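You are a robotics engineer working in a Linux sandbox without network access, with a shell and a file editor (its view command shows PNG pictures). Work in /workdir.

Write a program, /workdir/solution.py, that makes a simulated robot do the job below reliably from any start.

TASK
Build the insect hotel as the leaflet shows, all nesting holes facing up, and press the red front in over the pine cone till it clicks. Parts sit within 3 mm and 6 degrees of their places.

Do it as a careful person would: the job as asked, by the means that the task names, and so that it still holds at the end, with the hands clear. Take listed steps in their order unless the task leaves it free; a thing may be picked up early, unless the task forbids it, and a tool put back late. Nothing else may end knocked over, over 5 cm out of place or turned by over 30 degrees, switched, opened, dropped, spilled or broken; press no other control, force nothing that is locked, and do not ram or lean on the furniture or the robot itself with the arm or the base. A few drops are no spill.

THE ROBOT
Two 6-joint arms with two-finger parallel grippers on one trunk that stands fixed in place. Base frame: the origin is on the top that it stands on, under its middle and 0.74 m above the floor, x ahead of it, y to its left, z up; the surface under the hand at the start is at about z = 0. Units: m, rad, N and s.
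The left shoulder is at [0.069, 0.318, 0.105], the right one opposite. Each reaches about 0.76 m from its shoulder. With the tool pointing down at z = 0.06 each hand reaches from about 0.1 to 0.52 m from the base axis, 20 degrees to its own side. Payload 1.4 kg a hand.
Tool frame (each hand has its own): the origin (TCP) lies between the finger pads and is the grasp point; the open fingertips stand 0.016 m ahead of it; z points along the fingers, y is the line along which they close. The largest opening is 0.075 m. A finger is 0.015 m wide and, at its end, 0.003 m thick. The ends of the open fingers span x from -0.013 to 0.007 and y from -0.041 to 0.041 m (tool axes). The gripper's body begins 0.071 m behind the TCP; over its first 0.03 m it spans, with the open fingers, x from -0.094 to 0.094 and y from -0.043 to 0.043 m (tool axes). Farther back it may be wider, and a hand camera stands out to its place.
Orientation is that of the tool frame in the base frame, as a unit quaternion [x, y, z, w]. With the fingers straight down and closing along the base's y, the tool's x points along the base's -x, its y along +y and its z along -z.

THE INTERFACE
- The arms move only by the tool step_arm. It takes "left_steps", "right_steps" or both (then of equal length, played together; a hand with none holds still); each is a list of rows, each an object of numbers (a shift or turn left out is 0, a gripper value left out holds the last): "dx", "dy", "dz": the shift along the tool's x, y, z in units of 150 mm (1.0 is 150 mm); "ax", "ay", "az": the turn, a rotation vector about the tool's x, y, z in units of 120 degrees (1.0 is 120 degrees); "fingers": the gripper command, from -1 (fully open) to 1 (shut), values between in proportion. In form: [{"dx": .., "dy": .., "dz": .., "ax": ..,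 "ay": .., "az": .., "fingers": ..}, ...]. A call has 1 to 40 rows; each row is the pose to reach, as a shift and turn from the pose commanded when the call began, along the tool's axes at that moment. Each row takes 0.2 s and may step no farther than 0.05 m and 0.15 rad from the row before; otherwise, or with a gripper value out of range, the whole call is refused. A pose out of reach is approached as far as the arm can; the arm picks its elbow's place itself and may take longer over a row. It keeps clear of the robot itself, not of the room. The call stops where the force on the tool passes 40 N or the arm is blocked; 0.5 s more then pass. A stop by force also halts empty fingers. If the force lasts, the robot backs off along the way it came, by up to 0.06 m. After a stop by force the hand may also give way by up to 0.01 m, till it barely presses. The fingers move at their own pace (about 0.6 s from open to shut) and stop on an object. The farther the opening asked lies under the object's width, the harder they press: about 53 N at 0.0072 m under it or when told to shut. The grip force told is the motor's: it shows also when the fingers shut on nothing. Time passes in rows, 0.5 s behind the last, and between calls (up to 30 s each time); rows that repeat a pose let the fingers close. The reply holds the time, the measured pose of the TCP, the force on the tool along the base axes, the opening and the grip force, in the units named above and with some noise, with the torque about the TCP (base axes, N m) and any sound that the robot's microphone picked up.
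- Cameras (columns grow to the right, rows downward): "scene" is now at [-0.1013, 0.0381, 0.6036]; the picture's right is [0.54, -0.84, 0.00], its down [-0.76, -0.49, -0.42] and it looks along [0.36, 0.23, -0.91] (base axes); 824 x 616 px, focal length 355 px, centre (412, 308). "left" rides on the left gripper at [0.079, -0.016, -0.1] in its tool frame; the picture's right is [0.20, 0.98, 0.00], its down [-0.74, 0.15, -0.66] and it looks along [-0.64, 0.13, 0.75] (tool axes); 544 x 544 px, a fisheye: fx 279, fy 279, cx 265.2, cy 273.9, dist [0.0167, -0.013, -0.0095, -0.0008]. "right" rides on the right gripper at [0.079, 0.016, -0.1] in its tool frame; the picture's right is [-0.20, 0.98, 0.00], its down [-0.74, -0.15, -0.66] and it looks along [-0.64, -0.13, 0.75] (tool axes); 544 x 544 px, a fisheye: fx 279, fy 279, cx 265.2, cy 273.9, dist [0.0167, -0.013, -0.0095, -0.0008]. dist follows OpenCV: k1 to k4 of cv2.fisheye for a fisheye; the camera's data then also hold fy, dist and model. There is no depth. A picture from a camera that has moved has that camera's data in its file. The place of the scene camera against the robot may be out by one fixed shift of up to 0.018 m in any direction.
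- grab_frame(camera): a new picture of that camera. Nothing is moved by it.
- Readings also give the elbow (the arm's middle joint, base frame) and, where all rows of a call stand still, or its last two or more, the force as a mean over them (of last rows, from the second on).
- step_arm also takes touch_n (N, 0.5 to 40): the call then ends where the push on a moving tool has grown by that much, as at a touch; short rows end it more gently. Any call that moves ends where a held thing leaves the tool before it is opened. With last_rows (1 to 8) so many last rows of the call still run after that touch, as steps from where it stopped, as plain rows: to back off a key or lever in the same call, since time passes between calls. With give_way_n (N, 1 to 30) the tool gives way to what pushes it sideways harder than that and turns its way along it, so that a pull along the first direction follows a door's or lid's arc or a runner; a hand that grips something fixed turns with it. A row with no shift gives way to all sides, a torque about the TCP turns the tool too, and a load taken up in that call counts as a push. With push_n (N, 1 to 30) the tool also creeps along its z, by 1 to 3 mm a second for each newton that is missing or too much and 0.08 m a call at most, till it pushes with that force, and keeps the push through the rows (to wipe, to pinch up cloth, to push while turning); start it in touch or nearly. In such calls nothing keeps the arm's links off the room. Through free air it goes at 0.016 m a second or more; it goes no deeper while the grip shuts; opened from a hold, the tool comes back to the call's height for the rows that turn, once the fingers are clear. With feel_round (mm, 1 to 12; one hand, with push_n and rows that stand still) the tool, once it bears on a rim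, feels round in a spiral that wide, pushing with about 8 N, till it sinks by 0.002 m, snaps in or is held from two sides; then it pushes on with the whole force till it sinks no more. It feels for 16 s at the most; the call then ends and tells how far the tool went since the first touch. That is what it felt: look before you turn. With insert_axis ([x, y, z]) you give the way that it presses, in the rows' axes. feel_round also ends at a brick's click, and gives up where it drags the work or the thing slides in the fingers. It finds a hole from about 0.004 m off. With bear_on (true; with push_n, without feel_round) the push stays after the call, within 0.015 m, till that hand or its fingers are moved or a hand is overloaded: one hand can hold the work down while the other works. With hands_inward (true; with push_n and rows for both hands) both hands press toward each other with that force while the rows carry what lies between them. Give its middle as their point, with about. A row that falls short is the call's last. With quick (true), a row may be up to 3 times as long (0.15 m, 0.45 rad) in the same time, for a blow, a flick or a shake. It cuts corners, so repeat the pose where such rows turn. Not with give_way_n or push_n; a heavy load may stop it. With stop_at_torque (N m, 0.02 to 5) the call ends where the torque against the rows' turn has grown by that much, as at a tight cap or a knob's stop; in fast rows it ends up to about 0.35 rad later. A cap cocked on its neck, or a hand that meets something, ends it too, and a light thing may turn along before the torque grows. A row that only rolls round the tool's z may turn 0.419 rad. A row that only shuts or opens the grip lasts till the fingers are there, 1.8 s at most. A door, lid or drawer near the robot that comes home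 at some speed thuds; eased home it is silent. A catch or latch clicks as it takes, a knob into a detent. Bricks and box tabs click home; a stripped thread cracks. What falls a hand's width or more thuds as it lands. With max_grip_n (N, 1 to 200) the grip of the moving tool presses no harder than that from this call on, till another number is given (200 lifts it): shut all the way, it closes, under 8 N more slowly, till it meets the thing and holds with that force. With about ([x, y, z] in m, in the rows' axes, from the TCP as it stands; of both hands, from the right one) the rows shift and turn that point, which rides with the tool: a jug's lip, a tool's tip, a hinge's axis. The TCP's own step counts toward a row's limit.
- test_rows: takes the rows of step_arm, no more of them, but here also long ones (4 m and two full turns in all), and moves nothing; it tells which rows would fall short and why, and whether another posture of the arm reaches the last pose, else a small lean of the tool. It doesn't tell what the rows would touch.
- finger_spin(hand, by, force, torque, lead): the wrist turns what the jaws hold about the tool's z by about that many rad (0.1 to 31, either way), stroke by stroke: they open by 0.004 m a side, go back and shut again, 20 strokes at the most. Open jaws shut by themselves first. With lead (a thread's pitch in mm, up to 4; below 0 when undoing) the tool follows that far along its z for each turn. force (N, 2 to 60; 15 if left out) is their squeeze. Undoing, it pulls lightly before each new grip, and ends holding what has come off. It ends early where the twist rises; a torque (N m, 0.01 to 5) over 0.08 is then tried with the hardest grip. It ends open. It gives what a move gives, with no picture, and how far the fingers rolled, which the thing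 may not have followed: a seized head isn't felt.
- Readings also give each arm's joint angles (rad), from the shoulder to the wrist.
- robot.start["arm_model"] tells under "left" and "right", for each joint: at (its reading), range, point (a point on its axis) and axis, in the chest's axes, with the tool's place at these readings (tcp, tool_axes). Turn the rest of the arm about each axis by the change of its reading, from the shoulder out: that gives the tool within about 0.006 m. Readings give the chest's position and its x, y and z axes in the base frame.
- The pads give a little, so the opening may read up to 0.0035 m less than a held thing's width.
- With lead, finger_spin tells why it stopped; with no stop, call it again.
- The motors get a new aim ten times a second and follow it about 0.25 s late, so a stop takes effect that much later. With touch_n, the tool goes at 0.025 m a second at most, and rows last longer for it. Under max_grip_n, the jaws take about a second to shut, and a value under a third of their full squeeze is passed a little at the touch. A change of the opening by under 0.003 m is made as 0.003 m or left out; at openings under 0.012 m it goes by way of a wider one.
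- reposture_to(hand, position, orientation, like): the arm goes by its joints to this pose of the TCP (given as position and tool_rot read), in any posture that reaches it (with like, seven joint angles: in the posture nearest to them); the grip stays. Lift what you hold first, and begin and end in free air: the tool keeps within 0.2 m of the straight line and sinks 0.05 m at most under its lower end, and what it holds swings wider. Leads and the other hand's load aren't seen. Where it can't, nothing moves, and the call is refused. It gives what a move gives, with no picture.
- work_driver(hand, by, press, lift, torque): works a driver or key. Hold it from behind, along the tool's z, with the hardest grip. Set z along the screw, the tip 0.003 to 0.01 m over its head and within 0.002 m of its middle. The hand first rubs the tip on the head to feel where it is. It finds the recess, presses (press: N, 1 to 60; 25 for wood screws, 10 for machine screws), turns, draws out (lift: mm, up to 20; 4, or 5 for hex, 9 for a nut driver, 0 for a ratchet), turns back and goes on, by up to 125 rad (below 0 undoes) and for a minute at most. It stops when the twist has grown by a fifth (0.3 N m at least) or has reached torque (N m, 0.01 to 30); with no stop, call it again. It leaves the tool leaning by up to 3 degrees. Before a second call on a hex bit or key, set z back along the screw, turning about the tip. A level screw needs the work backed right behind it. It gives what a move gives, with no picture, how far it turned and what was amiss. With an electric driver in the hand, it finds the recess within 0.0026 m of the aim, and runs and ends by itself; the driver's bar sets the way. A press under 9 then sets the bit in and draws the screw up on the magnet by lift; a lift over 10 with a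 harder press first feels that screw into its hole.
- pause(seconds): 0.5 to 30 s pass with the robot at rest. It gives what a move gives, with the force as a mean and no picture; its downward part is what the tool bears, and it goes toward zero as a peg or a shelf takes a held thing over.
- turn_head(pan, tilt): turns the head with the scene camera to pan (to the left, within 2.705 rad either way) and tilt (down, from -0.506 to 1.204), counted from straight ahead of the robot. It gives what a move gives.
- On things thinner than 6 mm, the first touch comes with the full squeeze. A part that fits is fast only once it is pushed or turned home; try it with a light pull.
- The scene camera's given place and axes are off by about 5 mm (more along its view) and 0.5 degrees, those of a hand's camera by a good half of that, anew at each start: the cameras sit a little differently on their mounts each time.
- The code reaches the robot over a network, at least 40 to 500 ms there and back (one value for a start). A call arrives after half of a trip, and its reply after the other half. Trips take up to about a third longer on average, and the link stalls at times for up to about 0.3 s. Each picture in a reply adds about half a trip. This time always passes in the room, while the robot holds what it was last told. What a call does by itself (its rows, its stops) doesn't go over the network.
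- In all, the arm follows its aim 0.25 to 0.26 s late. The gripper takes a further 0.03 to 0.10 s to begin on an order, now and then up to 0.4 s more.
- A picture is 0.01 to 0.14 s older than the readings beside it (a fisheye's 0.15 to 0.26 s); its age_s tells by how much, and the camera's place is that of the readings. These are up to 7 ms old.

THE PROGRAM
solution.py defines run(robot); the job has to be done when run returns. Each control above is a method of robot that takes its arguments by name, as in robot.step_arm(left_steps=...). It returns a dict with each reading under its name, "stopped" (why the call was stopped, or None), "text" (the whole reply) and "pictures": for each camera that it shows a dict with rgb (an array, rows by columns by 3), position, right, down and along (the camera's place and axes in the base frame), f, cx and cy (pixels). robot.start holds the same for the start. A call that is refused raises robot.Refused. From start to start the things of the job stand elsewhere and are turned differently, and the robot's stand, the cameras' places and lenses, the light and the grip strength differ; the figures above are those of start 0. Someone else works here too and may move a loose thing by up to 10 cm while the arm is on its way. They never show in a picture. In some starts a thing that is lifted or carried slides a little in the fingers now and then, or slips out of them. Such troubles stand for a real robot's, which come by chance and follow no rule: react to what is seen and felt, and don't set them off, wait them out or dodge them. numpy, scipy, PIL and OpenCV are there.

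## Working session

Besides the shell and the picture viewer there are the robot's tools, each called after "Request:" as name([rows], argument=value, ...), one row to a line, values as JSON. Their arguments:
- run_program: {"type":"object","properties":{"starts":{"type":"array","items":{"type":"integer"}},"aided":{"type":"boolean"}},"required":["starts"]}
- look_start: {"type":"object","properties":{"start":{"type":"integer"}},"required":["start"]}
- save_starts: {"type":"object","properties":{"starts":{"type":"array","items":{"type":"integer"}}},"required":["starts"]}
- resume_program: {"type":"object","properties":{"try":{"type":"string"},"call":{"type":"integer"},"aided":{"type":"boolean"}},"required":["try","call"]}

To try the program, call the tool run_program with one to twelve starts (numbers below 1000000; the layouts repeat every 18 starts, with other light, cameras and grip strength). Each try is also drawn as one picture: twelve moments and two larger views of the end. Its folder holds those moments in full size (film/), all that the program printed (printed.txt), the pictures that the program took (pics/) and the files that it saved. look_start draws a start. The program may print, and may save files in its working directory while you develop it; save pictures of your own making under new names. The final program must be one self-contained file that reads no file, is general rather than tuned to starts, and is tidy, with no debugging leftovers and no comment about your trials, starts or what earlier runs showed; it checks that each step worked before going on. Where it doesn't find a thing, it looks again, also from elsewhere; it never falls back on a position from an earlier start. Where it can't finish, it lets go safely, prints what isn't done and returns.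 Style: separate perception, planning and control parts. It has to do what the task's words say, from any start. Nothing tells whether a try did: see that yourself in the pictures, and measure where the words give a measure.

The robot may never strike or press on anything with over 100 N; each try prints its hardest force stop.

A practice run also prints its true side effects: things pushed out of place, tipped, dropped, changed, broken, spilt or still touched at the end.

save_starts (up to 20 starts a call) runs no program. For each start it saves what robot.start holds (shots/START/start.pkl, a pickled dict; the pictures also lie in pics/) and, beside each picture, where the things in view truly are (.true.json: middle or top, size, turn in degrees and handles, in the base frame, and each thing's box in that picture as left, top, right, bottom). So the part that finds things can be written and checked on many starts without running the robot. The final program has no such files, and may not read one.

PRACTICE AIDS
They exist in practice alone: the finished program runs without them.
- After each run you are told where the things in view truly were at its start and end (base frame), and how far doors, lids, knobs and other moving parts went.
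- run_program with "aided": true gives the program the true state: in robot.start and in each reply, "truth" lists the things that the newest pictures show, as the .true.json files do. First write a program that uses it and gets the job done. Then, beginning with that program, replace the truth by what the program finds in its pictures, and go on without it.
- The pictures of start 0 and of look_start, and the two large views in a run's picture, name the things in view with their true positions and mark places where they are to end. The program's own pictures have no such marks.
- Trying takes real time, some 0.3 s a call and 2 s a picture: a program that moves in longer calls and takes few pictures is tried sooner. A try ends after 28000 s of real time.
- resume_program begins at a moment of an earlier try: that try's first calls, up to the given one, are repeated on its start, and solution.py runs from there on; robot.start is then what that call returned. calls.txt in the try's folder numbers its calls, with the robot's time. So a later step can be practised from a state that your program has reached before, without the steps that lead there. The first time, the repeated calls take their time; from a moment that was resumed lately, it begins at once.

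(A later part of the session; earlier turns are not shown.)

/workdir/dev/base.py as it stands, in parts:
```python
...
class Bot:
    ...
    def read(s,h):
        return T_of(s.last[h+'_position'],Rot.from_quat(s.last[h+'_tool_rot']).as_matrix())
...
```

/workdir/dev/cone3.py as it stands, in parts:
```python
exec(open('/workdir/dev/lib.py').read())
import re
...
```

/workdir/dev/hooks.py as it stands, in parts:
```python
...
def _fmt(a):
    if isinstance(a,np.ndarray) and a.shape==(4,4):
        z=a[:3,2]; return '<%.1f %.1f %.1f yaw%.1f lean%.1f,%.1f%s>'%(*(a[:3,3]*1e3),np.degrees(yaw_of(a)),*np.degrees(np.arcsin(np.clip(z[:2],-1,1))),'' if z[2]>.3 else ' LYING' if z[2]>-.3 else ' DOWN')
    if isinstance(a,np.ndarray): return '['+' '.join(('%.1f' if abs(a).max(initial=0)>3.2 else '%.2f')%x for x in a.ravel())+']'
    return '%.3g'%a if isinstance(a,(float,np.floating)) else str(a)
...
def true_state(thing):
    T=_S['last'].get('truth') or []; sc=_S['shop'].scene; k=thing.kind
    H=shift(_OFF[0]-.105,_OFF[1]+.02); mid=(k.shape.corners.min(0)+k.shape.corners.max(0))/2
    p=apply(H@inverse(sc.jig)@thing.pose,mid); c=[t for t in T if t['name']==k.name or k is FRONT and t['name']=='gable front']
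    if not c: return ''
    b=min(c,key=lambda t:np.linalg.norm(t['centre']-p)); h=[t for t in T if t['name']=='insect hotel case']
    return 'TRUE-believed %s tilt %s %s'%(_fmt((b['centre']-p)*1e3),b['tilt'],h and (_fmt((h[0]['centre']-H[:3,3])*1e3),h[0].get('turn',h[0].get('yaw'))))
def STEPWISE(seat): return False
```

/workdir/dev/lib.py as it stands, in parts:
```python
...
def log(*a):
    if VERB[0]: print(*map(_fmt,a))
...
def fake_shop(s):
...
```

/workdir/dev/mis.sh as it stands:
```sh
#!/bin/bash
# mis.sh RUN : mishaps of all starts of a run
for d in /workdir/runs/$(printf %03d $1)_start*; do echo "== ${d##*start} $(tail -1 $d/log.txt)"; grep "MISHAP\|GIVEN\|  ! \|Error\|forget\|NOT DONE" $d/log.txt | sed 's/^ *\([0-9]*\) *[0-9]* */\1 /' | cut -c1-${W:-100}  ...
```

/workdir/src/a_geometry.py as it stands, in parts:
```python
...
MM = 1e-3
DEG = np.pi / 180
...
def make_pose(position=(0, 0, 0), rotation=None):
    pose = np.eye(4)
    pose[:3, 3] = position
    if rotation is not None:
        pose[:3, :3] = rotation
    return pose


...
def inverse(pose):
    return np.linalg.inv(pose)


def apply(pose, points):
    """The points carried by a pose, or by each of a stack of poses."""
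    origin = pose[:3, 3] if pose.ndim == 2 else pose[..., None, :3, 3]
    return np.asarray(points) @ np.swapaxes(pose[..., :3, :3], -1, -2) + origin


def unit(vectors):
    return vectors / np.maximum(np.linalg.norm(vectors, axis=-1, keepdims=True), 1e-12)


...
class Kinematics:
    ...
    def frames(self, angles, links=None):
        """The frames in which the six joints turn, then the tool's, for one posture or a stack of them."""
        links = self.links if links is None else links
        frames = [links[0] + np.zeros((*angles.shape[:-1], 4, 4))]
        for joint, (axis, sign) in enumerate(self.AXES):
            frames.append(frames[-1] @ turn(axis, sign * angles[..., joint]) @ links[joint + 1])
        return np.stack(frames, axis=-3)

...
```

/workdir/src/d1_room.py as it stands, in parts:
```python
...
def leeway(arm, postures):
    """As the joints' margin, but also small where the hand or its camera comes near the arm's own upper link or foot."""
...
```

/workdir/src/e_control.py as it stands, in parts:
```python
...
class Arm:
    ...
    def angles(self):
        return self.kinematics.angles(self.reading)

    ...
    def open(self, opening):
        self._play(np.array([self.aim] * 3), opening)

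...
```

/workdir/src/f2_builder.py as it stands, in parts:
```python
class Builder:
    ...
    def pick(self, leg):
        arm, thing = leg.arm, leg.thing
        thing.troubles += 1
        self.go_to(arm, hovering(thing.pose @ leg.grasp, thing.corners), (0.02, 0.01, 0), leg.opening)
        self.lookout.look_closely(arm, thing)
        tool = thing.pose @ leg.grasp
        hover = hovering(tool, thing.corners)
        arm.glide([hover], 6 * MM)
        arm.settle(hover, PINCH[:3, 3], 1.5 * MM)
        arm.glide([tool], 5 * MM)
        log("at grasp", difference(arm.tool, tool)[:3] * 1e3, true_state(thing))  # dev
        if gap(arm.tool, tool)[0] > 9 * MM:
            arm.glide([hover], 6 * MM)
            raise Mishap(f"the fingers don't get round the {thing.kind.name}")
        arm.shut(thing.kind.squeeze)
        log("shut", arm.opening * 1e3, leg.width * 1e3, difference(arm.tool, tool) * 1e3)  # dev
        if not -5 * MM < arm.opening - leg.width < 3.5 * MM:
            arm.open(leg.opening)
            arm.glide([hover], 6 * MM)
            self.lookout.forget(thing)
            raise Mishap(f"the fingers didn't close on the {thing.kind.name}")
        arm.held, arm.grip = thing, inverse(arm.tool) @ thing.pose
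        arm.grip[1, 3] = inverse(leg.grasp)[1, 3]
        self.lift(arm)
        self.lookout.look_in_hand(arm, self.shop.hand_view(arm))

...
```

Request:
run_program(starts=[19,20,22,25,31,32,33,34,53], aided=true)

```text
start 19: the program ran to its end; ended at 1726 s after 576 calls; force stops 2, the hardest at 41 N; side effects: none; picture: runs/019_start19/film.png
truly, at the start (base frame, m): short divider middle [0.4, 0.055, 0.038], turned 0.0 degrees; long divider middle [0.4, -0.005, 0.038], turned 0.0 degrees; bamboo tube middle [0.164, 0.567, 0.034], turned 38.0 degrees; bamboo tube middle [0.233, 0.613, 0.046], turned 91.0 degrees; bamboo tube middle [0.164, 0.478, 0.012], turned 90.0 degrees; bamboo tube middle [0.17, 0.422, 0.012], turned -88.0 degrees; bamboo tube middle [0.342, 0.611, 0.046], turned -37.0 degrees; bamboo tube middle [0.533, 0.525, 0.012], turned 90.0 degrees; bamboo tube middle [0.305, 0.45, 0.046], turned -150.0 degrees; bamboo tube middle [0.288, 0.082, 0.046], turned 119.0 degrees; drilled block middle [0.145, 0.121, 0.034], turned -174.0 degrees; drilled block middle [0.176, 0.2, 0.034], turned -41.0 degrees; drilled block middle [0.158, -0.019, 0.034], turned -170.0 degrees; nesting brick middle [0.244, -0.166, 0.046], turned 66.0 degrees; reed bundle middle [0.367, 0.363, 0.046], turned -137.0 degrees; pine cone middle [0.444, 0.356, 0.033], turned -112.0 degrees
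truly, at the end (base frame, m): short divider middle [0.294, 0.22, 0.046], turned 0.0 degrees; long divider middle [0.294, 0.22, 0.046], turned -90.0 degrees; bamboo tube middle [0.251, 0.286, 0.054], turned -90.0 degrees; bamboo tube middle [0.277, 0.236, 0.054], turned -94.0 degrees; bamboo tube middle [0.275, 0.262, 0.054], turned 131.0 degrees; bamboo tube middle [0.337, 0.153, 0.054], turned -130.0 degrees; bamboo tube middle [0.251, 0.26, 0.054], turned 131.0 degrees; bamboo tube middle [0.311, 0.153, 0.054], turned 134.0 degrees; bamboo tube middle [0.252, 0.236, 0.054], turned 146.0 degrees; bamboo tube middle [0.275, 0.287, 0.054], turned -146.0 degrees; drilled block middle [0.264, 0.177, 0.054], turned -90.0 degrees; drilled block middle [0.264, 0.202, 0.054], turned -90.0 degrees; drilled block middle [0.264, 0.153, 0.054], turned -90.0 degrees; nesting brick middle [0.323, 0.261, 0.054], turned 90.0 degrees; reed bundle middle [0.324, 0.191, 0.054], turned 107.0 degrees; roof board middle [0.402, 0.166, 0.053], turned -134.0 degrees
Not sure that it sits in its place: a long divider.
Not sure that it sits in its place: a short divider.

start 20: the program ran to its end; ended at 1484 s after 507 calls; force stops 0; side effects: none; picture: runs/019_start20/film.png
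truly, at the start (base frame, m): short divider middle [0.4, -0.145, 0.038], turned 0.0 degrees; long divider middle [0.4, -0.205, 0.038], turned 0.0 degrees; bamboo tube middle [0.257, 0.412, 0.046], turned 51.0 degrees; bamboo tube middle [0.189, 0.415, 0.034], turned -8.0 degrees; bamboo tube middle [0.174, 0.2, 0.034], turned 145.0 degrees; bamboo tube middle [0.173, 0.28, 0.034], turned 15.0 degrees; bamboo tube middle [0.489, 0.289, 0.046], turned 45.0 degrees; bamboo tube middle [0.305, 0.31, 0.046], turned 160.0 degrees; bamboo tube middle [0.401, 0.256, 0.046], turned 26.0 degrees; bamboo tube middle [0.305, 0.19, 0.046], turned -100.0 degrees; drilled block middle [0.163, -0.123, 0.034], turned 162.0 degrees; drilled block middle [0.162, -0.026, 0.034], turned 11.0 degrees; drilled block middle [0.188, -0.197, 0.034], turned -26.0 degrees; nesting brick middle [0.218, -0.398, 0.042], turned 86.0 degrees; reed bundle middle [0.379, 0.158, 0.046], turned -77.0 degrees; pine cone middle [0.458, 0.195, 0.033], turned -90.0 degrees
truly, at the end (base frame, m): short divider middle [0.294, 0.02, 0.046], turned 0.0 degrees; long divider middle [0.294, 0.019, 0.046], turned 90.0 degrees; bamboo tube middle [0.277, 0.087, 0.054], turned -27.0 degrees; bamboo tube middle [0.277, 0.061, 0.054], turned -71.0 degrees; bamboo tube middle [0.252, 0.036, 0.054], turned 122.0 degrees; bamboo tube middle [0.336, -0.047, 0.054], turned -127.0 degrees; bamboo tube middle [0.31, -0.046, 0.054], turned -56.0 degrees; bamboo tube middle [0.278, 0.036, 0.054], turned 56.0 degrees; bamboo tube middle [0.253, 0.086, 0.054], turned 36.0 degrees; bamboo tube middle [0.252, 0.06, 0.054], turned 107.0 degrees; drilled block middle [0.265, -0.023, 0.054], turned 90.0 degrees; drilled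 block middle [0.265, 0.002, 0.054], turned 90.0 degrees; drilled block middle [0.264, -0.047, 0.054], turned 90.0 degrees; nesting brick middle [0.325, 0.062, 0.054], turned -90.0 degrees; reed bundle middle [0.324, -0.009, 0.054], turned -121.0 degrees; roof board middle [0.402, 0.072, 0.053], turned -45.0 degrees

start 22: the program ran to its end; ended at 1409 s after 559 calls; force stops 0; side effects: none; picture: runs/019_start22/film.png
truly, at the start (base frame, m): short divider middle [0.4, -0.045, 0.038], turned 0.0 degrees; long divider middle [0.4, -0.105, 0.038], turned 0.0 degrees; bamboo tube middle [0.197, 0.483, 0.034], turned -164.0 degrees; bamboo tube middle [0.17, 0.429, 0.034], turned -9.0 degrees; bamboo tube middle [0.15, 0.121, 0.034], turned 101.0 degrees; bamboo tube middle [0.188, 0.211, 0.034], turned 52.0 degrees; bamboo tube middle [0.488, 0.388, 0.046], turned -5.0 degrees; bamboo tube middle [0.404, 0.563, 0.012], turned 0.0 degrees; bamboo tube middle [0.357, 0.378, 0.046], turned 179.0 degrees; bamboo tube middle [0.305, 0.29, 0.046], turned -100.0 degrees; drilled block middle [0.168, -0.11, 0.034], turned 103.0 degrees; drilled block middle [0.18, 0.062, 0.039], turned 110.0 degrees; drilled block middle [0.257, -0.115, 0.046], turned -10.0 degrees; nesting brick middle [0.181, -0.223, 0.041], turned -10.0 degrees; reed bundle middle [0.376, 0.267, 0.046], turned 29.0 degrees; pine cone middle [0.458, 0.295, 0.033], turned -90.0 degrees
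truly, at the end (base frame, m): short divider middle [0.295, 0.12, 0.046], turned 0.0 degrees; long divider middle [0.294, 0.12, 0.046], turned 90.0 degrees; bamboo tube middle [0.252, 0.163, 0.054], turned 143.0 degrees; bamboo tube middle [0.277, 0.137, 0.054], turned -44.0 degrees; bamboo tube middle [0.252, 0.138, 0.054], turned 131.0 degrees; bamboo tube middle [0.252, 0.187, 0.054], turned 152.0 degrees; bamboo tube middle [0.311, 0.056, 0.054], turned -113.0 degrees; bamboo tube middle [0.335, 0.053, 0.054], turned -56.0 degrees; bamboo tube middle [0.275, 0.163, 0.054], turned 165.0 degrees; bamboo tube middle [0.277, 0.187, 0.054], turned -157.0 degrees; drilled block middle [0.264, 0.078, 0.054], turned 91.0 degrees; drilled block middle [0.264, 0.053, 0.054], turned -90.0 degrees; drilled block middle [0.265, 0.102, 0.054], turned 91.0 degrees; nesting brick middle [0.325, 0.163, 0.054], turned 90.0 degrees; reed bundle middle [0.324, 0.092, 0.054], turned -14.0 degrees; roof board middle [0.401, 0.174, 0.052], turned -45.0 degrees

start 25: the program ran to its end; ended at 2182 s after 678 calls; force stops 0; side effects: none; picture: runs/019_start25/film.png
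truly, at the start (base frame, m): short divider middle [0.4, 0.055, 0.038], turned 0.0 degrees; long divider middle [0.4, -0.005, 0.038], turned 0.0 degrees; bamboo tube middle [0.245, 0.57, 0.046], turned -90.0 degrees; bamboo tube middle [0.189, 0.577, 0.034], turned 83.0 degrees; bamboo tube middle [0.212, 0.361, 0.046], turned -50.0 degrees; bamboo tube middle [0.158, 0.432, 0.034], turned 146.0 degrees; bamboo tube middle [0.277, 0.664, 0.012], turned -177.0 degrees; bamboo tube middle [0.536, 0.557, 0.012], turned -90.0 degrees; bamboo tube middle [0.288, 0.344, 0.046], turned 21.0 degrees; bamboo tube middle [0.305, 0.39, 0.046], turned -100.0 degrees; drilled block middle [0.154, 0.213, 0.034], turned 153.0 degrees; drilled block middle [0.248, 0.057, 0.046], turned -111.0 degrees; drilled block middle [0.161, 0.077, 0.034], turned 140.0 degrees; nesting brick middle [0.174, -0.08, 0.04], turned -132.0 degrees; reed bundle middle [0.373, 0.364, 0.046], turned -122.0 degrees; pine cone middle [0.458, 0.395, 0.033], turned -90.0 degrees
truly, at the end (base frame, m): short divider middle [0.294, 0.219, 0.046], turned 0.0 degrees; long divider middle [0.294, 0.219, 0.046], turned -90.0 degrees; bamboo tube middle [0.277, 0.236, 0.054], turned -146.0 degrees; bamboo tube middle [0.251, 0.236, 0.054], turned 47.0 degrees; bamboo tube middle [0.276, 0.26, 0.054], turned -46.0 degrees; bamboo tube middle [0.252, 0.26, 0.054], turned 79.0 degrees; bamboo tube middle [0.334, 0.152, 0.054], turned 124.0 degrees; bamboo tube middle [0.31, 0.153, 0.054], turned -56.0 degrees; bamboo tube middle [0.278, 0.286, 0.054], turned 41.0 degrees; bamboo tube middle [0.252, 0.285, 0.054], turned -86.0 degrees; drilled block middle [0.264, 0.201, 0.054], turned -90.0 degrees; drilled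 block middle [0.264, 0.176, 0.054], turned -90.0 degrees; drilled block middle [0.264, 0.152, 0.054], turned -90.0 degrees; nesting brick middle [0.324, 0.26, 0.054], turned -91.0 degrees; reed bundle middle [0.323, 0.19, 0.054], turned -152.0 degrees; pine cone middle [0.471, 0.4, 0.033], turned -69.0 degrees
Stopped: every try with the pine cone went wrong. Not put in: pine cone, red front, roof board, roof board.

start 31: the program ran to its end; ended at 1793 s after 658 calls; force stops 0; side effects: none; picture: runs/019_start31/film.png
truly, at the start (base frame, m): short divider middle [0.4, 0.055, 0.038], turned 0.0 degrees; long divider middle [0.4, -0.005, 0.038], turned 0.0 degrees; bamboo tube middle [0.168, 0.614, 0.034], turned 31.0 degrees; bamboo tube middle [0.177, 0.527, 0.034], turned 51.0 degrees; bamboo tube middle [0.173, 0.425, 0.034], turned 93.0 degrees; bamboo tube middle [0.187, 0.182, 0.034], turned 163.0 degrees; bamboo tube middle [0.35, 0.52, 0.046], turned -119.0 degrees; bamboo tube middle [0.486, 0.493, 0.046], turned -33.0 degrees; bamboo tube middle [0.305, 0.45, 0.046], turned -150.0 degrees; bamboo tube middle [0.305, 0.39, 0.046], turned -100.0 degrees; drilled block middle [0.156, -0.055, 0.034], turned -44.0 degrees; drilled block middle [0.181, 0.031, 0.034], turned 52.0 degrees; drilled block middle [0.247, 0.051, 0.046], turned -134.0 degrees; nesting brick middle [0.272, -0.168, 0.046], turned -167.0 degrees; reed bundle middle [0.389, 0.406, 0.046], turned -154.0 degrees; pine cone middle [0.458, 0.395, 0.033], turned -90.0 degrees
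truly, at the end (base frame, m): short divider middle [0.294, 0.221, 0.046], turned 0.0 degrees; long divider middle [0.294, 0.221, 0.046], turned -90.0 degrees; bamboo tube middle [0.277, 0.287, 0.054], turned -13.0 degrees; bamboo tube middle [0.334, 0.155, 0.054], turned 11.0 degrees; bamboo tube middle [0.31, 0.155, 0.054], turned 11.0 degrees; bamboo tube middle [0.277, 0.239, 0.054], turned 92.0 degrees; bamboo tube middle [0.251, 0.238, 0.054], turned 170.0 degrees; bamboo tube middle [0.251, 0.264, 0.054], turned -150.0 degrees; bamboo tube middle [0.275, 0.263, 0.054], turned -149.0 degrees; bamboo tube middle [0.252, 0.288, 0.054], turned -102.0 degrees; drilled block middle [0.264, 0.154, 0.054], turned 90.0 degrees; drilled block middle [0.264, 0.203, 0.054], turned 90.0 degrees; drilled block middle [0.264, 0.178, 0.054], turned -90.0 degrees; nesting brick middle [0.324, 0.263, 0.054], turned -90.0 degrees; reed bundle middle [0.325, 0.192, 0.054], turned -95.0 degrees; pine cone middle [0.472, 0.402, 0.033], turned -103.0 degrees
Stopped: every try with the pine cone went wrong. Not put in: pine cone, red front, roof board, roof board.

start 32: the program ran to its end; ended at 2721 s after 836 calls; force stops 1, the hardest at 43 N; side effects: none; picture: runs/019_start32/film.png
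truly, at the start (base frame, m): short divider middle [0.4, -0.145, 0.038], turned 0.0 degrees; long divider middle [0.4, -0.205, 0.038], turned 0.0 degrees; bamboo tube middle [0.168, 0.341, 0.034], turned -52.0 degrees; bamboo tube middle [0.217, 0.408, 0.046], turned 146.0 degrees; bamboo tube middle [0.179, 0.031, 0.034], turned -179.0 degrees; bamboo tube middle [0.186, 0.189, 0.034], turned -173.0 degrees; bamboo tube middle [0.305, 0.37, 0.046], turned 110.0 degrees; bamboo tube middle [0.292, 0.459, 0.012], turned 2.0 degrees; bamboo tube middle [0.354, 0.271, 0.046], turned 11.0 degrees; bamboo tube middle [0.305, 0.19, 0.046], turned -100.0 degrees; drilled block middle [0.283, -0.253, 0.046], turned -176.0 degrees; drilled block middle [0.16, 0.112, 0.034], turned -136.0 degrees; drilled block middle [0.177, -0.131, 0.034], turned -48.0 degrees; nesting brick middle [0.261, -0.354, 0.046], turned -174.0 degrees; reed bundle middle [0.385, 0.19, 0.046], turned -90.0 degrees; pine cone middle [0.448, 0.189, 0.033], turned 158.0 degrees
truly, at the end (base frame, m): short divider middle [0.294, 0.02, 0.046], turned 0.0 degrees; long divider middle [0.294, 0.02, 0.046], turned 90.0 degrees; bamboo tube middle [0.337, -0.047, 0.054], turned -34.0 degrees; bamboo tube middle [0.276, 0.062, 0.054], turned -45.0 degrees; bamboo tube middle [0.277, 0.086, 0.054], turned -177.0 degrees; bamboo tube middle [0.252, 0.062, 0.054], turned 101.0 degrees; bamboo tube middle [0.252, 0.037, 0.054], turned 132.0 degrees; bamboo tube middle [0.311, -0.047, 0.054], turned -56.0 degrees; bamboo tube middle [0.277, 0.037, 0.054], turned -78.0 degrees; bamboo tube middle [0.251, 0.087, 0.054], turned -19.0 degrees; drilled block middle [0.264, -0.047, 0.054], turned -89.0 degrees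; drilled block middle [0.264, -0.023, 0.054], turned -89.0 degrees; drilled block middle [0.264, 0.002, 0.054], turned -89.0 degrees; nesting brick middle [0.324, 0.062, 0.054], turned -90.0 degrees; reed bundle middle [0.325, -0.01, 0.054], turned -168.0 degrees; roof board middle [0.401, 0.073, 0.053], turned -45.0 degrees

start 33: the program ran to its end; ended at 1954 s after 701 calls; force stops 0; side effects: none; picture: runs/019_start33/film.png
truly, at the start (base frame, m): short divider middle [0.4, -0.145, 0.038], turned 0.0 degrees; long divider middle [0.4, -0.205, 0.038], turned 0.0 degrees; bamboo tube middle [0.224, 0.41, 0.046], turned 102.0 degrees; bamboo tube middle [0.174, 0.315, 0.012], turned -83.0 degrees; bamboo tube middle [0.151, 0.213, 0.034], turned 89.0 degrees; bamboo tube middle [0.185, 0.142, 0.034], turned 49.0 degrees; bamboo tube middle [0.305, 0.37, 0.046], turned 110.0 degrees; bamboo tube middle [0.305, 0.31, 0.046], turned 160.0 degrees; bamboo tube middle [0.305, 0.25, 0.046], turned -150.0 degrees; bamboo tube middle [0.305, 0.19, 0.046], turned -100.0 degrees; drilled block middle [0.179, -0.215, 0.039], turned 53.0 degrees; drilled block middle [0.165, -0.075, 0.034], turned -128.0 degrees; drilled block middle [0.271, -0.196, 0.046], turned -145.0 degrees; nesting brick middle [0.173, -0.283, 0.034], turned -89.0 degrees; reed bundle middle [0.385, 0.19, 0.046], turned -90.0 degrees; pine cone middle [0.458, 0.195, 0.033], turned -90.0 degrees
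truly, at the end (base frame, m): short divider middle [0.294, 0.02, 0.046], turned 0.0 degrees; long divider middle [0.294, 0.02, 0.046], turned 90.0 degrees; bamboo tube middle [0.252, 0.037, 0.054], turned 130.0 degrees; bamboo tube middle [0.336, -0.047, 0.054], turned -147.0 degrees; bamboo tube middle [0.312, -0.047, 0.054], turned 64.0 degrees; bamboo tube middle [0.277, 0.086, 0.054], turned 56.0 degrees; bamboo tube middle [0.276, 0.062, 0.054], turned 9.0 degrees; bamboo tube middle [0.277, 0.036, 0.054], turned 146.0 degrees; bamboo tube middle [0.251, 0.062, 0.054], turned 61.0 degrees; bamboo tube middle [0.251, 0.086, 0.054], turned -34.0 degrees; drilled block middle [0.264, 0.001, 0.054], turned -89.0 degrees; drilled block middle [0.264, -0.047, 0.054], turned -89.0 degrees; drilled block middle [0.264, -0.023, 0.054], turned -89.0 degrees; nesting brick middle [0.324, 0.061, 0.054], turned -90.0 degrees; reed bundle middle [0.323, -0.009, 0.054], turned -61.0 degrees; roof board middle [0.401, 0.073, 0.053], turned -45.0 degrees

start 34: the program ran to its end; ended at 1550 s after 580 calls; force stops 3, the hardest at 45 N; side effects: none; picture: runs/019_start34/film.png
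truly, at the start (base frame, m): short divider middle [0.4, -0.195, 0.038], turned 0.0 degrees; long divider middle [0.4, -0.255, 0.038], turned 0.0 degrees; bamboo tube middle [0.191, 0.255, 0.034], turned -8.0 degrees; bamboo tube middle [0.194, 0.311, 0.034], turned 28.0 degrees; bamboo tube middle [0.186, 0.048, 0.034], turned 33.0 degrees; bamboo tube middle [0.16, 0.151, 0.012], turned -77.0 degrees; bamboo tube middle [0.331, 0.414, 0.012], turned 4.0 degrees; bamboo tube middle [0.305, 0.26, 0.046], turned 160.0 degrees; bamboo tube middle [0.35, 0.198, 0.046], turned 31.0 degrees; bamboo tube middle [0.305, 0.14, 0.046], turned -100.0 degrees; drilled block middle [0.171, -0.232, 0.034], turned -154.0 degrees; drilled block middle [0.158, -0.173, 0.012], turned 111.0 degrees; drilled block middle [0.252, -0.31, 0.046], turned -90.0 degrees; nesting brick middle [0.271, -0.443, 0.044], turned 117.0 degrees; reed bundle middle [0.383, 0.119, 0.046], turned 79.0 degrees; pine cone middle [0.461, 0.124, 0.033], turned 60.0 degrees
truly, at the end (base frame, m): short divider middle [0.295, -0.031, 0.046], turned -1.0 degrees; long divider middle [0.295, -0.031, 0.046], turned 89.0 degrees; bamboo tube middle [0.255, 0.013, 0.054], turned -12.0 degrees; bamboo tube middle [0.279, 0.011, 0.054], turned 66.0 degrees; bamboo tube middle [0.279, 0.036, 0.054], turned -65.0 degrees; bamboo tube middle [0.311, -0.093, 0.054], turned -136.0 degrees; bamboo tube middle [0.334, -0.098, 0.054], turned -69.0 degrees; bamboo tube middle [0.254, -0.013, 0.054], turned 92.0 degrees; bamboo tube middle [0.279, -0.014, 0.054], turned 86.0 degrees; bamboo tube middle [0.254, 0.037, 0.054], turned -1.0 degrees; drilled block middle [0.265, -0.073, 0.054], turned -90.0 degrees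; drilled block middle [0.265, -0.048, 0.054], turned -90.0 degrees; drilled block middle [0.264, -0.097, 0.054], turned 89.0 degrees; nesting brick middle [0.325, 0.011, 0.054], turned -91.0 degrees; reed bundle middle [0.324, -0.06, 0.054], turned 36.0 degrees; roof board middle [0.403, 0.021, 0.053], turned -45.0 degrees

start 53: the program ran to its end; ended at 1219 s after 482 calls; force stops 0; side effects: none; picture: runs/019_start53/film.png
truly, at the start (base frame, m): short divider middle [0.4, -0.145, 0.038], turned 0.0 degrees; long divider middle [0.4, -0.205, 0.038], turned 0.0 degrees; bamboo tube middle [0.217, 0.414, 0.046], turned 28.0 degrees; bamboo tube middle [0.149, 0.038, 0.034], turned -76.0 degrees; bamboo tube middle [0.152, 0.304, 0.034], turned 122.0 degrees; bamboo tube middle [0.305, 0.37, 0.046], turned 110.0 degrees; bamboo tube middle [0.353, 0.309, 0.046], turned -16.0 degrees; bamboo tube middle [0.305, 0.25, 0.046], turned -150.0 degrees; bamboo tube middle [0.48, 0.252, 0.046], turned -99.0 degrees; drilled block middle [0.151, -0.212, 0.034], turned 22.0 degrees; drilled block middle [0.157, -0.066, 0.034], turned 158.0 degrees; drilled block middle [0.282, -0.147, 0.046], turned 96.0 degrees; nesting brick middle [0.227, -0.304, 0.046], turned -22.0 degrees; reed bundle middle [0.385, 0.19, 0.046], turned -90.0 degrees; pine cone middle [0.465, 0.168, 0.033], turned -97.0 degrees; roof board middle [0.4, -0.274, 0.052], turned 0.0 degrees
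truly, at the end (base frame, m): short divider middle [0.294, 0.019, 0.046], turned 0.0 degrees; long divider middle [0.294, 0.019, 0.046], turned 90.0 degrees; bamboo tube middle [0.252, 0.062, 0.054], turned -61.0 degrees; bamboo tube middle [0.311, -0.046, 0.054], turned 52.0 degrees; bamboo tube middle [0.278, 0.086, 0.054], turned 155.0 degrees; bamboo tube middle [0.337, -0.048, 0.054], turned 157.0 degrees; bamboo tube middle [0.276, 0.062, 0.054], turned 31.0 degrees; bamboo tube middle [0.278, 0.036, 0.054], turned -100.0 degrees; bamboo tube middle [0.252, 0.086, 0.054], turned -75.0 degrees; bamboo tube middle [0.252, 0.036, 0.054], turned -142.0 degrees; drilled block middle [0.265, 0.001, 0.054], turned 90.0 degrees; drilled block middle [0.264, -0.024, 0.054], turned 90.0 degrees; drilled block middle [0.264, -0.048, 0.054], turned 90.0 degrees; nesting brick middle [0.323, 0.061, 0.054], turned 90.0 degrees; reed bundle middle [0.323, -0.01, 0.054], turned -150.0 degrees; roof board middle [0.401, -0.035, 0.053], turned -136.0 degrees
```

```bash
cd /workdir; N=12 W=90 dev/mis.sh 19 | grep -v "heard: snap"
```

```text
== 19  576 1704 end cpu 154 MB 636
318 ! left 7 left hand out of reach, approached as far as the arm can: row 3 (row 3: the a
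319 MISHAP the fingers don't get round the bamboo tube
2x 445 ! left 3 stopped: stopped in row 2 (left hand): the force on the tool passed its limit
467 MISHAP the red front doesn't go in
== 20  507 1382 end cpu 93 MB 562
298 MISHAP a pose is out of reach
306 forget reed bundle <413.0 502.8 34.0 yaw90.0 lean0.0,0.0>
307 MISHAP a part isn't where it was
== 22  559 1370 end cpu 127 MB 559
361 ! left 8 left hand out of reach, approached as far as the arm can: row 1 (row 1: the a
362 MISHAP the fingers don't get round the bamboo tube
409 forget pine cone <468.7 306.0 34.2 yaw-2.5 lean0.1,-0.1>
409 MISHAP the fingers didn't close on the pine cone
430 ! left 6 stopped: stopped in row 3 (left hand): the held thing left the tool; the comm
431 forget pine cone <489.0 291.1 51.1 yaw-3.7 lean-1.0,-0.1>
431 MISHAP the pine cone slipped out of the fingers
500 ! left 4 stopped: stopped in row 1 (left hand): the held thing left the tool; the comm
== 25  678 2011 end cpu 266 MB 575
342 ! right 8 right hand out of reach, approached as far as the arm can: row 5 (row 5: the
343 MISHAP the fingers don't get round the bamboo tube
350 ! right 8 right hand out of reach, approached as far as the arm can: row 3 (row 3: the
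351 MISHAP the fingers don't get round the bamboo tube
358 ! right 8 right hand out of reach, approached as far as the arm can: row 4 (row 4: the
359 MISHAP the fingers don't get round the bamboo tube
410 ! right 8 right hand out of reach, approached as far as the arm can: row 6 (row 6: the
411 MISHAP the fingers don't get round the bamboo tube
461 ! left 6 stopped: stopped in row 3 (left hand): the held thing left the tool; the comm
462 forget pine cone <457.8 410.9 54.2 yaw1.5 lean-0.3,-0.5>
462 MISHAP the pine cone slipped out of the fingers
479 forget pine cone <459.7 408.1 34.7 yaw-1.4 lean0.3,0.6>
== 31  658 1674 end cpu 149 MB 602
342 MISHAP the reed bundle doesn't go in
437 forget pine cone <457.4 408.8 34.5 yaw-0.6 lean0.5,-0.0>
437 MISHAP the fingers didn't close on the pine cone
454 ! left 5 stopped: stopped in row 3 (left hand): the held thing left the tool; the comm
455 forget pine cone <457.5 410.4 55.6 yaw-0.2 lean0.3,0.1>
455 MISHAP the pine cone slipped out of the fingers
472 forget pine cone <458.3 409.6 34.4 yaw1.7 lean0.6,0.2>
472 MISHAP the fingers didn't close on the pine cone
488 forget pine cone <459.6 409.8 34.2 yaw1.5 lean0.6,0.1>
488 MISHAP the fingers didn't close on the pine cone
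505 ! left 5 stopped: stopped in row 3 (left hand): the held thing left the tool; the comm
506 forget pine cone <459.8 410.4 55.8 yaw0.6 lean0.4,0.2>
== 32  836 2380 end cpu 258 MB 601
223 forget bamboo tube <224.7 395.8 46.0 yaw16.8 lean-0.3,0.1>
223 forget bamboo tube <175.4 329.2 33.8 yaw-13.6 lean-0.3,-0.1>
223 MISHAP a part isn't where it was
296 forget bamboo tube <225.2 395.1 45.9 yaw6.9 lean-0.3,0.1>
296 MISHAP a part isn't where it was
356 forget bamboo tube <224.2 395.8 45.4 yaw-2.5 lean-0.2,0.4>
356 MISHAP a part isn't where it was
539 MISHAP the reed bundle doesn't go in
572 ! right 7 right hand out of reach, approached as far as the arm can: row 2 (row 2: the
573 ! right 3 right hand out of reach, approached as far as the arm can: row 2 (row 2: the
573 MISHAP the fingers don't get round the bamboo tube
643 ! left 5 stopped: stopped in row 4 (left hand): the held thing left the tool; the comm
== 33  701 1894 end cpu 210 MB 617
266 ! right 40 stopped: stopped in row 15 (right hand): the held thing left the tool; the 
266 MISHAP the right arm was stopped on its way
267 forget drilled block <242.2 -157.2 207.8 yaw128.5 lean-42.2,-27.2>
333 MISHAP the drilled block doesn't go in
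348 ! right 40 stopped: stopped in row 7 (right hand): the held thing left the tool; the c
348 MISHAP the right arm was stopped on its way
349 forget drilled block <416.5 -529.5 153.4 yaw-118.7 lean-9.3,5.3>
398 ! right 7 right hand out of reach, approached as far as the arm can: row 2 (row 2: the
399 MISHAP the fingers don't get round the nesting brick
516 forget pine cone <454.4 198.6 32.1 yaw-7.0 lean0.2,0.2>
516 MISHAP the fingers didn't close on the pine cone
538 forget pine cone <477.3 202.8 32.1 yaw5.9 lean0.2,-0.1>
== 34  580 1536 end cpu 138 MB 599
298 MISHAP the drilled block doesn't go in
422 forget pine cone <473.1 135.6 32.4 yaw-5.5 lean0.5,-0.1>
422 MISHAP the fingers didn't close on the pine cone
474 ! left 4 stopped: stopped in row 3 (left hand): the force on the tool passed its limit
487 ! left 4 stopped: stopped in row 4 (left hand): the force on the tool passed its limit
488 ! left 16 stopped: stopped in row 13 (left hand): the force on the tool passed its lim
== 53  482 1208 end cpu 101 MB 543
375 MISHAP a pose is out of reach
```

```bash
cd /workdir && for s in 19 20 22 32 33 34 53 25 31; do echo "== $s"; awk '/LEG pine/{p=1} /LEG red/{p=0} p' runs/019_start$s/log.txt | grep "at grasp\| shut \|SEATED\|room\|in hand\|MISHAP" | sed 's/^ *\([0-9]*\) *[0-9]* */ /; s/\(\.[0-9]\)[0-9]\( \|\]\)/\1\2/g; s/TRUE-believed/T/; s/ \[\]//; s/MISHAP.*/X/; s/\(shut [0-9.]*\).*/\1/; s/start \[.*\]//; s/\(in hand [0-9.]* [0-9]* \[[^ ]* [^ ]* [^ ]*\).*/\1]/; s/tilt 0//' | tr -d '\n' | sed 's/ at grasp/\n/g' | cut -c1-330 | head -5; echo; done
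```

```text
== 19

 [1.1 1.2 0.3] T [1.7 0.6 -1.0]  shut 36.1 in hand 0.407 51 [-0.1 -0.4 -0.3] in hand 0.357 52 [-5.2 0.4 7.6]  room -12.2 SEATED pine cone 0.342 [2.4 -0.4 0.0 0.1 0.0 -0.0] T [1.3 -1.4 0.5]  124 SEATED pine cone 0.366 [2.0 -0.2 0.0 0.4 -0.0 -0.0] T [1.2 -2.0 0.5]  125 SEATED pine cone 0.361 [0.9 0.3 -0.5 1.1 0.1 -0.1] T [0.9 -1.3

== 20

 [-0.1 -0.1 0.8] T [2.4 1.1 0.9]  shut 38.8 in hand 0.522 59 [-0.1 0.3 1.6] in hand 0.467 57 [-2.0 -0.2 2.2]  room -14.7 SEATED pine cone 0.617 [-4.1 2.0 -0.2 0.2 -0.1 -0.0] T [-3.6 -1.3 0.5]  115 SEATED pine cone 0.389 [-4.0 1.3 -0.0 -0.4 -0.1 0.0] T [-4.4 -0.4 0.5]  116 SEATED pine cone 0.303 [-4.9 -0.9 0.1 0.0 0.2 -0.1] T [-3

== 22

 [1.0 0.4 3.2] T [0.3 -2.5 -1.2]  shut 17.3 X
 [2.1 0.5 2.5] T [-0.1 -1.4 -0.1]  shut 36.7 X
 [-0.8 0.5 -0.8] T [0.8 -0.0 -0.5]  shut 37.7 in hand 0.447 54 [-3.0 0.9 -3.0] in hand 0.374 57 [-3.1 1.5 5.8]  room -27.9 SEATED pine cone 0.404 [1.9 -1.9 0.0 0.3 0.3 0.0] T [2.4 -3.6 0.5]  132 SEATED pine cone 0.356 [1.6 -1.9 0.0 0.2 0.2 -0.0] T [2.1 -3.4 0.5]  133 SEATED pine cone 0.347 [1.7 -2.1 0.0 -0.0 0.2 -0.0] T [3.6 -2.

== 32

 [-0.1 0.2 -0.1] T [0.7 -0.5 0.2]  shut 39.1 X
 [0.1 0.5 -0.0] T [0.0 -0.3 0.7]  shut 39.1 in hand 0.427 54 [-0.2 -0.3 0.0] in hand 0.469 52 [-1.4 0.3 3.2]  room -15.5 SEATED pine cone 0.501 [-1.4 1.9 -0.0 0.1 0.1 -0.0] T [-2.1 -0.3 0.5]  209 SEATED pine cone 0.351 [-0.8 1.6 -0.1 0.1 -0.1 -0.1] T [-1.4 -0.2 0.5]  210 SEATED pine cone 0.359 [-1.5 1.5 0.0 -0.0 -0.0 -0.1] T [-1

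== 33

 [-0.4 0.4 1.8] T [3.7 -0.7 0.9]  shut 18.2 X
 [0.6 0.8 2.5] T [3.9 -0.9 0.9]  shut 0 X
 [-0.9 0.6 -1.5] T [6.6 0.7 -1.8] tilt 113 shut 40.8 in hand 0.394 63 [0.1 0.2 -1.1] in hand 0.3 58 [-1.1 0.8 0.8]  room -18.1 SEATED pine cone 0.477 [-3.7 -0.9 -0.1 0.2 0.1 -0.0] T [4.3 -0.9 -2.5] tilt 113 159 SEATED pine cone 0.297 [-3.3 -1.1 -0.2 0.2 -0.1 0.0] T [3.7 -0.7 -2.5] tilt 113 160 SEATED pine cone 0.239 [-0.9 -1.3 -

== 34

 [-0.1 0.6 0.5] T [1.2 -0.8 0.5]  shut 0 X
 [-0.6 0.2 0.8] T [1.5 0.5 2.6]  shut 38.9 in hand 0.442 53 [-3.2 0.5 1.1] in hand 0.435 56 [-3.9 0.9 5.4]  room -14.6 SEATED pine cone 0.598 [-9.3 0.5 -0.4 3.8 2.4 0.3] T [-8.4 -2.0 0.5]  128 SEATED pine cone 0.413 [-11.1 -0.0 0.9 0.9 1.0 -0.4] T [-8.8 -2.0 0.5]  129 SEATED pine cone 0.391 [-8.1 -2.5 -1.1 -5.5 -6.0 0.3] T [-7.7

== 53

 [-1.0 -0.0 -0.8] T [0.2 -0.4 0.0]  shut 40 in hand 0.443 54 [0.3 -0.7 0.0] in hand 0.352 53 [-2.6 -0.3 2.4]  room -18.1 SEATED pine cone 0.4 [0.1 2.3 0.0 0.0 0.2 0.0] T [1.6 1.6 0.5]  108 SEATED pine cone 0.306 [0.7 2.3 -0.1 0.0 -0.1 -0.0] T [1.2 0.5 0.5]  109 SEATED pine cone 0.357 [-0.8 1.4 -0.0 0.0 0.2 -0.0] T [2.6 0.1 0.5] 

== 25

 [-0.9 0.0 0.2] T [1.8 0.6 0.0]  shut 36.8 X
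 [-0.0 -0.2 -0.1] T [0.7 2.5 -1.7]  shut 29.2 X
 [0.1 0.6 0.2] T [2.7 0.2 -0.3]  shut 36.8 X
 [-0.7 0.0 -0.8] T [0.8 1.9 -1.8]  shut 37 X

== 31

 [-0.5 0.5 -0.1] T [2.7 -0.2 -1.5]  shut 30.2 X
 [-0.7 -0.4 -1.0] T [2.7 -0.7 -1.9]  shut 36.4 X
 [0.2 0.1 0.6] T [2.9 -0.0 -1.3]  shut 33.8 X
 [-0.3 0.5 1.4] T [2.6 -0.2 -1.2]  shut 36 X
```

```bash
cd /workdir && grep -h "out of reach, appr" runs/019_start*/log.txt | sed 's/.*(row [0-9]*: //' | cut -c1-70 | sed 's/; short.*//' | sort | uniq -c; for f in runs/019_start*/log.txt; do grep -B6 -A2 "out of reach, appr" $f | grep "LEG\|at grasp" | sed 's/^ *\([0-9]*\) *[0-9]* */\1 /; s/ to .*//; s/TRUE.*//' | cut -c1-170 | sed "s/^/${f:14:2} /"; done
```

```text
      2 the arm would meet the other arm
      7 the arm would meet the robot's body
19 312 LEG bamboo tube left <178.6 415.5 11.5 yaw163.9 lean-86.9,-2.9 LYING> grasp <153.9 417.2 23.5 yaw8.1 lean19.6,-12.7 DOWN>
19 318 at grasp [0.0 5.1 21.4] 
22 355 LEG bamboo tube left <150.9 153.7 11.8 yaw-90.0 lean-90.0,0.0 LYING> grasp <119.8 153.7 19.2 yaw-0.0 lean30.0,-0.0 DOWN>
22 361 at grasp [0.1 -0.2 32.4] 
25 334 LEG bamboo tube right <96.7 -128.6 11.8 yaw180.0 lean-90.0,0.0 LYING> grasp <65.6 -128.6 19.2 yaw-0.0 lean30.0,-0.0 DOWN>
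25 342 at grasp [0.6 -0.1 14.0] 
25 343 LEG bamboo tube right <99.1 -124.6 11.5 yaw179.1 lean-89.7,-0.2 LYING> grasp <70.2 -124.8 21.1 yaw-179.8 lean39.9,0.2 DOWN>
25 350 at grasp [0.2 -0.2 21.9] 
25 351 LEG bamboo tube right <107.5 -126.5 14.0 yaw-7.0 lean-89.3,-0.7 LYING> grasp <77.7 -126.9 21.9 yaw0.7 lean20.0,0.2 DOWN>
25 358 at grasp [-0.7 -1.1 20.8] 
25 405 LEG bamboo tube right <105.0 -126.0 12.9 yaw170.7 lean-89.6,-0.4 LYING> grasp <76.0 -126.2 20.9 yaw-179.6 lean-0.1,0.0 DOWN>
25 410 at grasp [0.2 -0.5 10.6] 
32 564 LEG bamboo tube right <175.6 329.6 34.7 yaw11.4 lean-0.4,-0.4> grasp <175.0 322.6 67.0 yaw-93.1 lean3.0,50.3 DOWN>
32 572 at grasp [-0.2 -0.4 21.3] 
33 393 LEG nesting brick right <173.3 -279.9 33.7 yaw-179.2 lean-0.2,-0.2> grasp <173.2 -283.7 67.8 yaw-89.1 lean-0.1,20.2 DOWN>
33 398 at grasp [0.0 0.5 25.2] 
```

```bash
cd /workdir && cat > /tmp/q.py <<'EOF'
exec(open('/workdir/dev/lib.py').read())
import re
def parse(t):
    w=t.replace('yaw','').replace('lean','').replace(',',' ').split(); x,y,z,yaw,lx,ly=map(float,w[:6]); zz=np.sin(np.radians([lx,ly])); Z=np.append(zz,-np.sqrt(1-zz@zz))
    X=np.array([np.cos(yaw*DEG),np.sin(yaw*DEG),0]); X[2]=-(X@Z)/Z[2]; X=unit(X); return make_pose(np.array([x,y,z])*MM,np.array([X,np.cross(Z,X),Z]).T)
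shop=fake_shop(2)
for f in sorted(glob.glob('/workdir/runs/019_start*/log.txt')):
    L=open(f).read().split('\n'); s=int(f.split('start')[1][:2])
    for i,l in enumerate(L):
        if "robot's body" in l:
            leg=[x for x in L[:i] if ' LEG ' in x][-1]; g=[x for x in L[i:] if 'at grasp' in x][0]; arm=shop.arms[' right ' in leg]
            mo=[x for x in L if ' mount ' in x][arm.hand=='right']; off=np.array(list(map(float,mo.split('[')[1].split()[:3])))*MM
            T=parse(leg.split('grasp <')[1].split('>')[0]); T[:3,3]+=np.array(list(map(float,g.split('[')[1].split(']')[0].split())))*MM-off
            q=arm.kinematics.angles(T); F=arm.kinematics.frames(q); U=inverse(F[2])@F[-1]
            print(s,arm.hand,_fmt(T),'q',q,'lee %.2f'%leeway(arm,q),'wrist',F[4,:3,3]*1e3)
            for n,p in (('cam',(100,0,-100)),('rail+',(-40,70,-70)),('rail-',(-40,-70,-70)),('back',(-97,0,-70))): print('      ',n,apply(T,np.array(p)*MM)*1e3,'up',apply(U,np.array(p)*MM)*1e3) if np.linalg.norm(apply(U,np.array(p)*MM)[:2])<.13 else 0
EOF
python3 /tmp/q.py 2>&1 | sed 's/\(\.[0-9]\)[0-9]\( \|\]\)/\1\2/g; s/  */ /g'; for f in runs/015_start*/log.txt; do awk '/LEG pine/{p=1} /LEG red/{p=0} p' $f | grep "in hand\|SEATED pine" | sed 's/.*in hand \([0-9.]*\) [0-9]* \(\[[^ ]* [^ ]* [^ ]*\).*/ \1 \2]/; s/.*believed/ T/; s/tilt.*//' | tr -d '\n' | cut -c1-120; echo; done
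```

```text
19 left <145.3 426.5 47.2 yaw8.1 lean19.6,-12.7 DOWN> q [ 1.6 -0.2 0.9 -0.3 0.3 -1.5] lee 0.1 wrist [ 48.1 457.1 185.8 ]
 rail+ [ 87.9 368.8 116.4] up [ 48.0 -33.0 -266.1]
 back [ 30.5 428.9 81.0] up [ 99.6 19.6 -318.2]
22 left <118.8 143.8 54.2 yaw-0.0 lean30.0,-0.0 DOWN> q [-1.9 -0.2 0.9 -0.4 -0.4 1.1] lee 0.3 wrist [ -2.4 143.8 176.2]
 rail- [ 49.1 213.8 94.8] up [ 59.8 21.9 -288.8]
25 right <72.8 -146.0 31.0 yaw-0.0 lean30.0,-0.0 DOWN> q [ 2.1 -0.0 0.9 -0.5 0.4 -0.8] lee 0.3 wrist [ -48.4 -146. 153.0]
 rail+ [ 3.1 -216. 71.6] up [ 79.5 -1.9 -301.7]
25 right <77.0 -142.3 40.8 yaw-179.8 lean39.9,0.2 DOWN> q [ 1.9 -0.2 0.8 -0.3 0.6 2. ] lee 0.0 wrist [ 4.0 -142.7 196.6 ]
 rail- [ 63.0 -212.4 120.0] up [ 63.3 -32.2 -265.3]
25 right <83.6 -145.3 40.5 yaw0.7 lean20.0,0.2 DOWN> q [ 2.0 -0.2 0.9 -0.5 0.3 -1.1] lee 0.3 wrist [ -14.6 -146.3 181.7]
 rail+ [ 22.9 -216. 92.6] up [ 66.3 -3.3 -294.1]
25 right <82.8 -144.0 29.3 yaw-179.6 lean-0.1,0.0 DOWN> q [ 1.1 -0.3 0.9 -0.5 -0. 1.1] lee 0.3 wrist [ 127.0 -143.6 195.5]
 rail- [ 123.4 -213.7 99.2] up [ 77.7 -24.2 -297.3]
33 right <170.6 -285.1 93.1 yaw-89.1 lean-0.1,20.2 DOWN> q [-0.0 -0.6 0.8 -0.1 -0.3 -1.6 ] lee 0.0 wrist [ 170.2 -301.2 264.3]
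 rail+ [ 100.1 -272.7 172.3] up [ 56.7 27.7 -222.5]
 0.518 [-2.2 0.1 4.5] 0.302 [-13.0 0.6 -10.4] T [4.2 -5.6 0.5] 

 0.461 [-3.1 0.9 4.6] 0.285 [-1.0 -0.2 0.9] T [-7.4 0.6 0.5] 

 0.543 [0.2 0.0 1.5] 0.342 [0.6 0.0 -0.3] T [-0.21 0.15 0.50] 

 0.489 [0.2 0.5 0.4] 0.38 [-0.2 0.8 0.8] T [-0.20 1.33 0.50] 

 0.481 [-6.0 1.4 8.4] 0.461 [2.0 -1.0 -3.6] 0.718 [0.23 -0.45 -0.17] 0.911 [-0.1 0.3 -1.3] 0.614 [0.3 -0.6 1.4] 0.624 [0

 0.595 [-1.1 0.1 1.5] 0.409 [0.9 0.1 0.2] T [6.3 4.4 0.5] 

 0.432 [-4.8 0.5 6.0] 0.332 [-10.7 0.3 -4.6] T [0.85 -1.30 0.50] 

 0.427 [-0.9 0.4 0.6] 0.355 [-1.3 0.6 2.9] T [0.44 2.90 0.50] 
```

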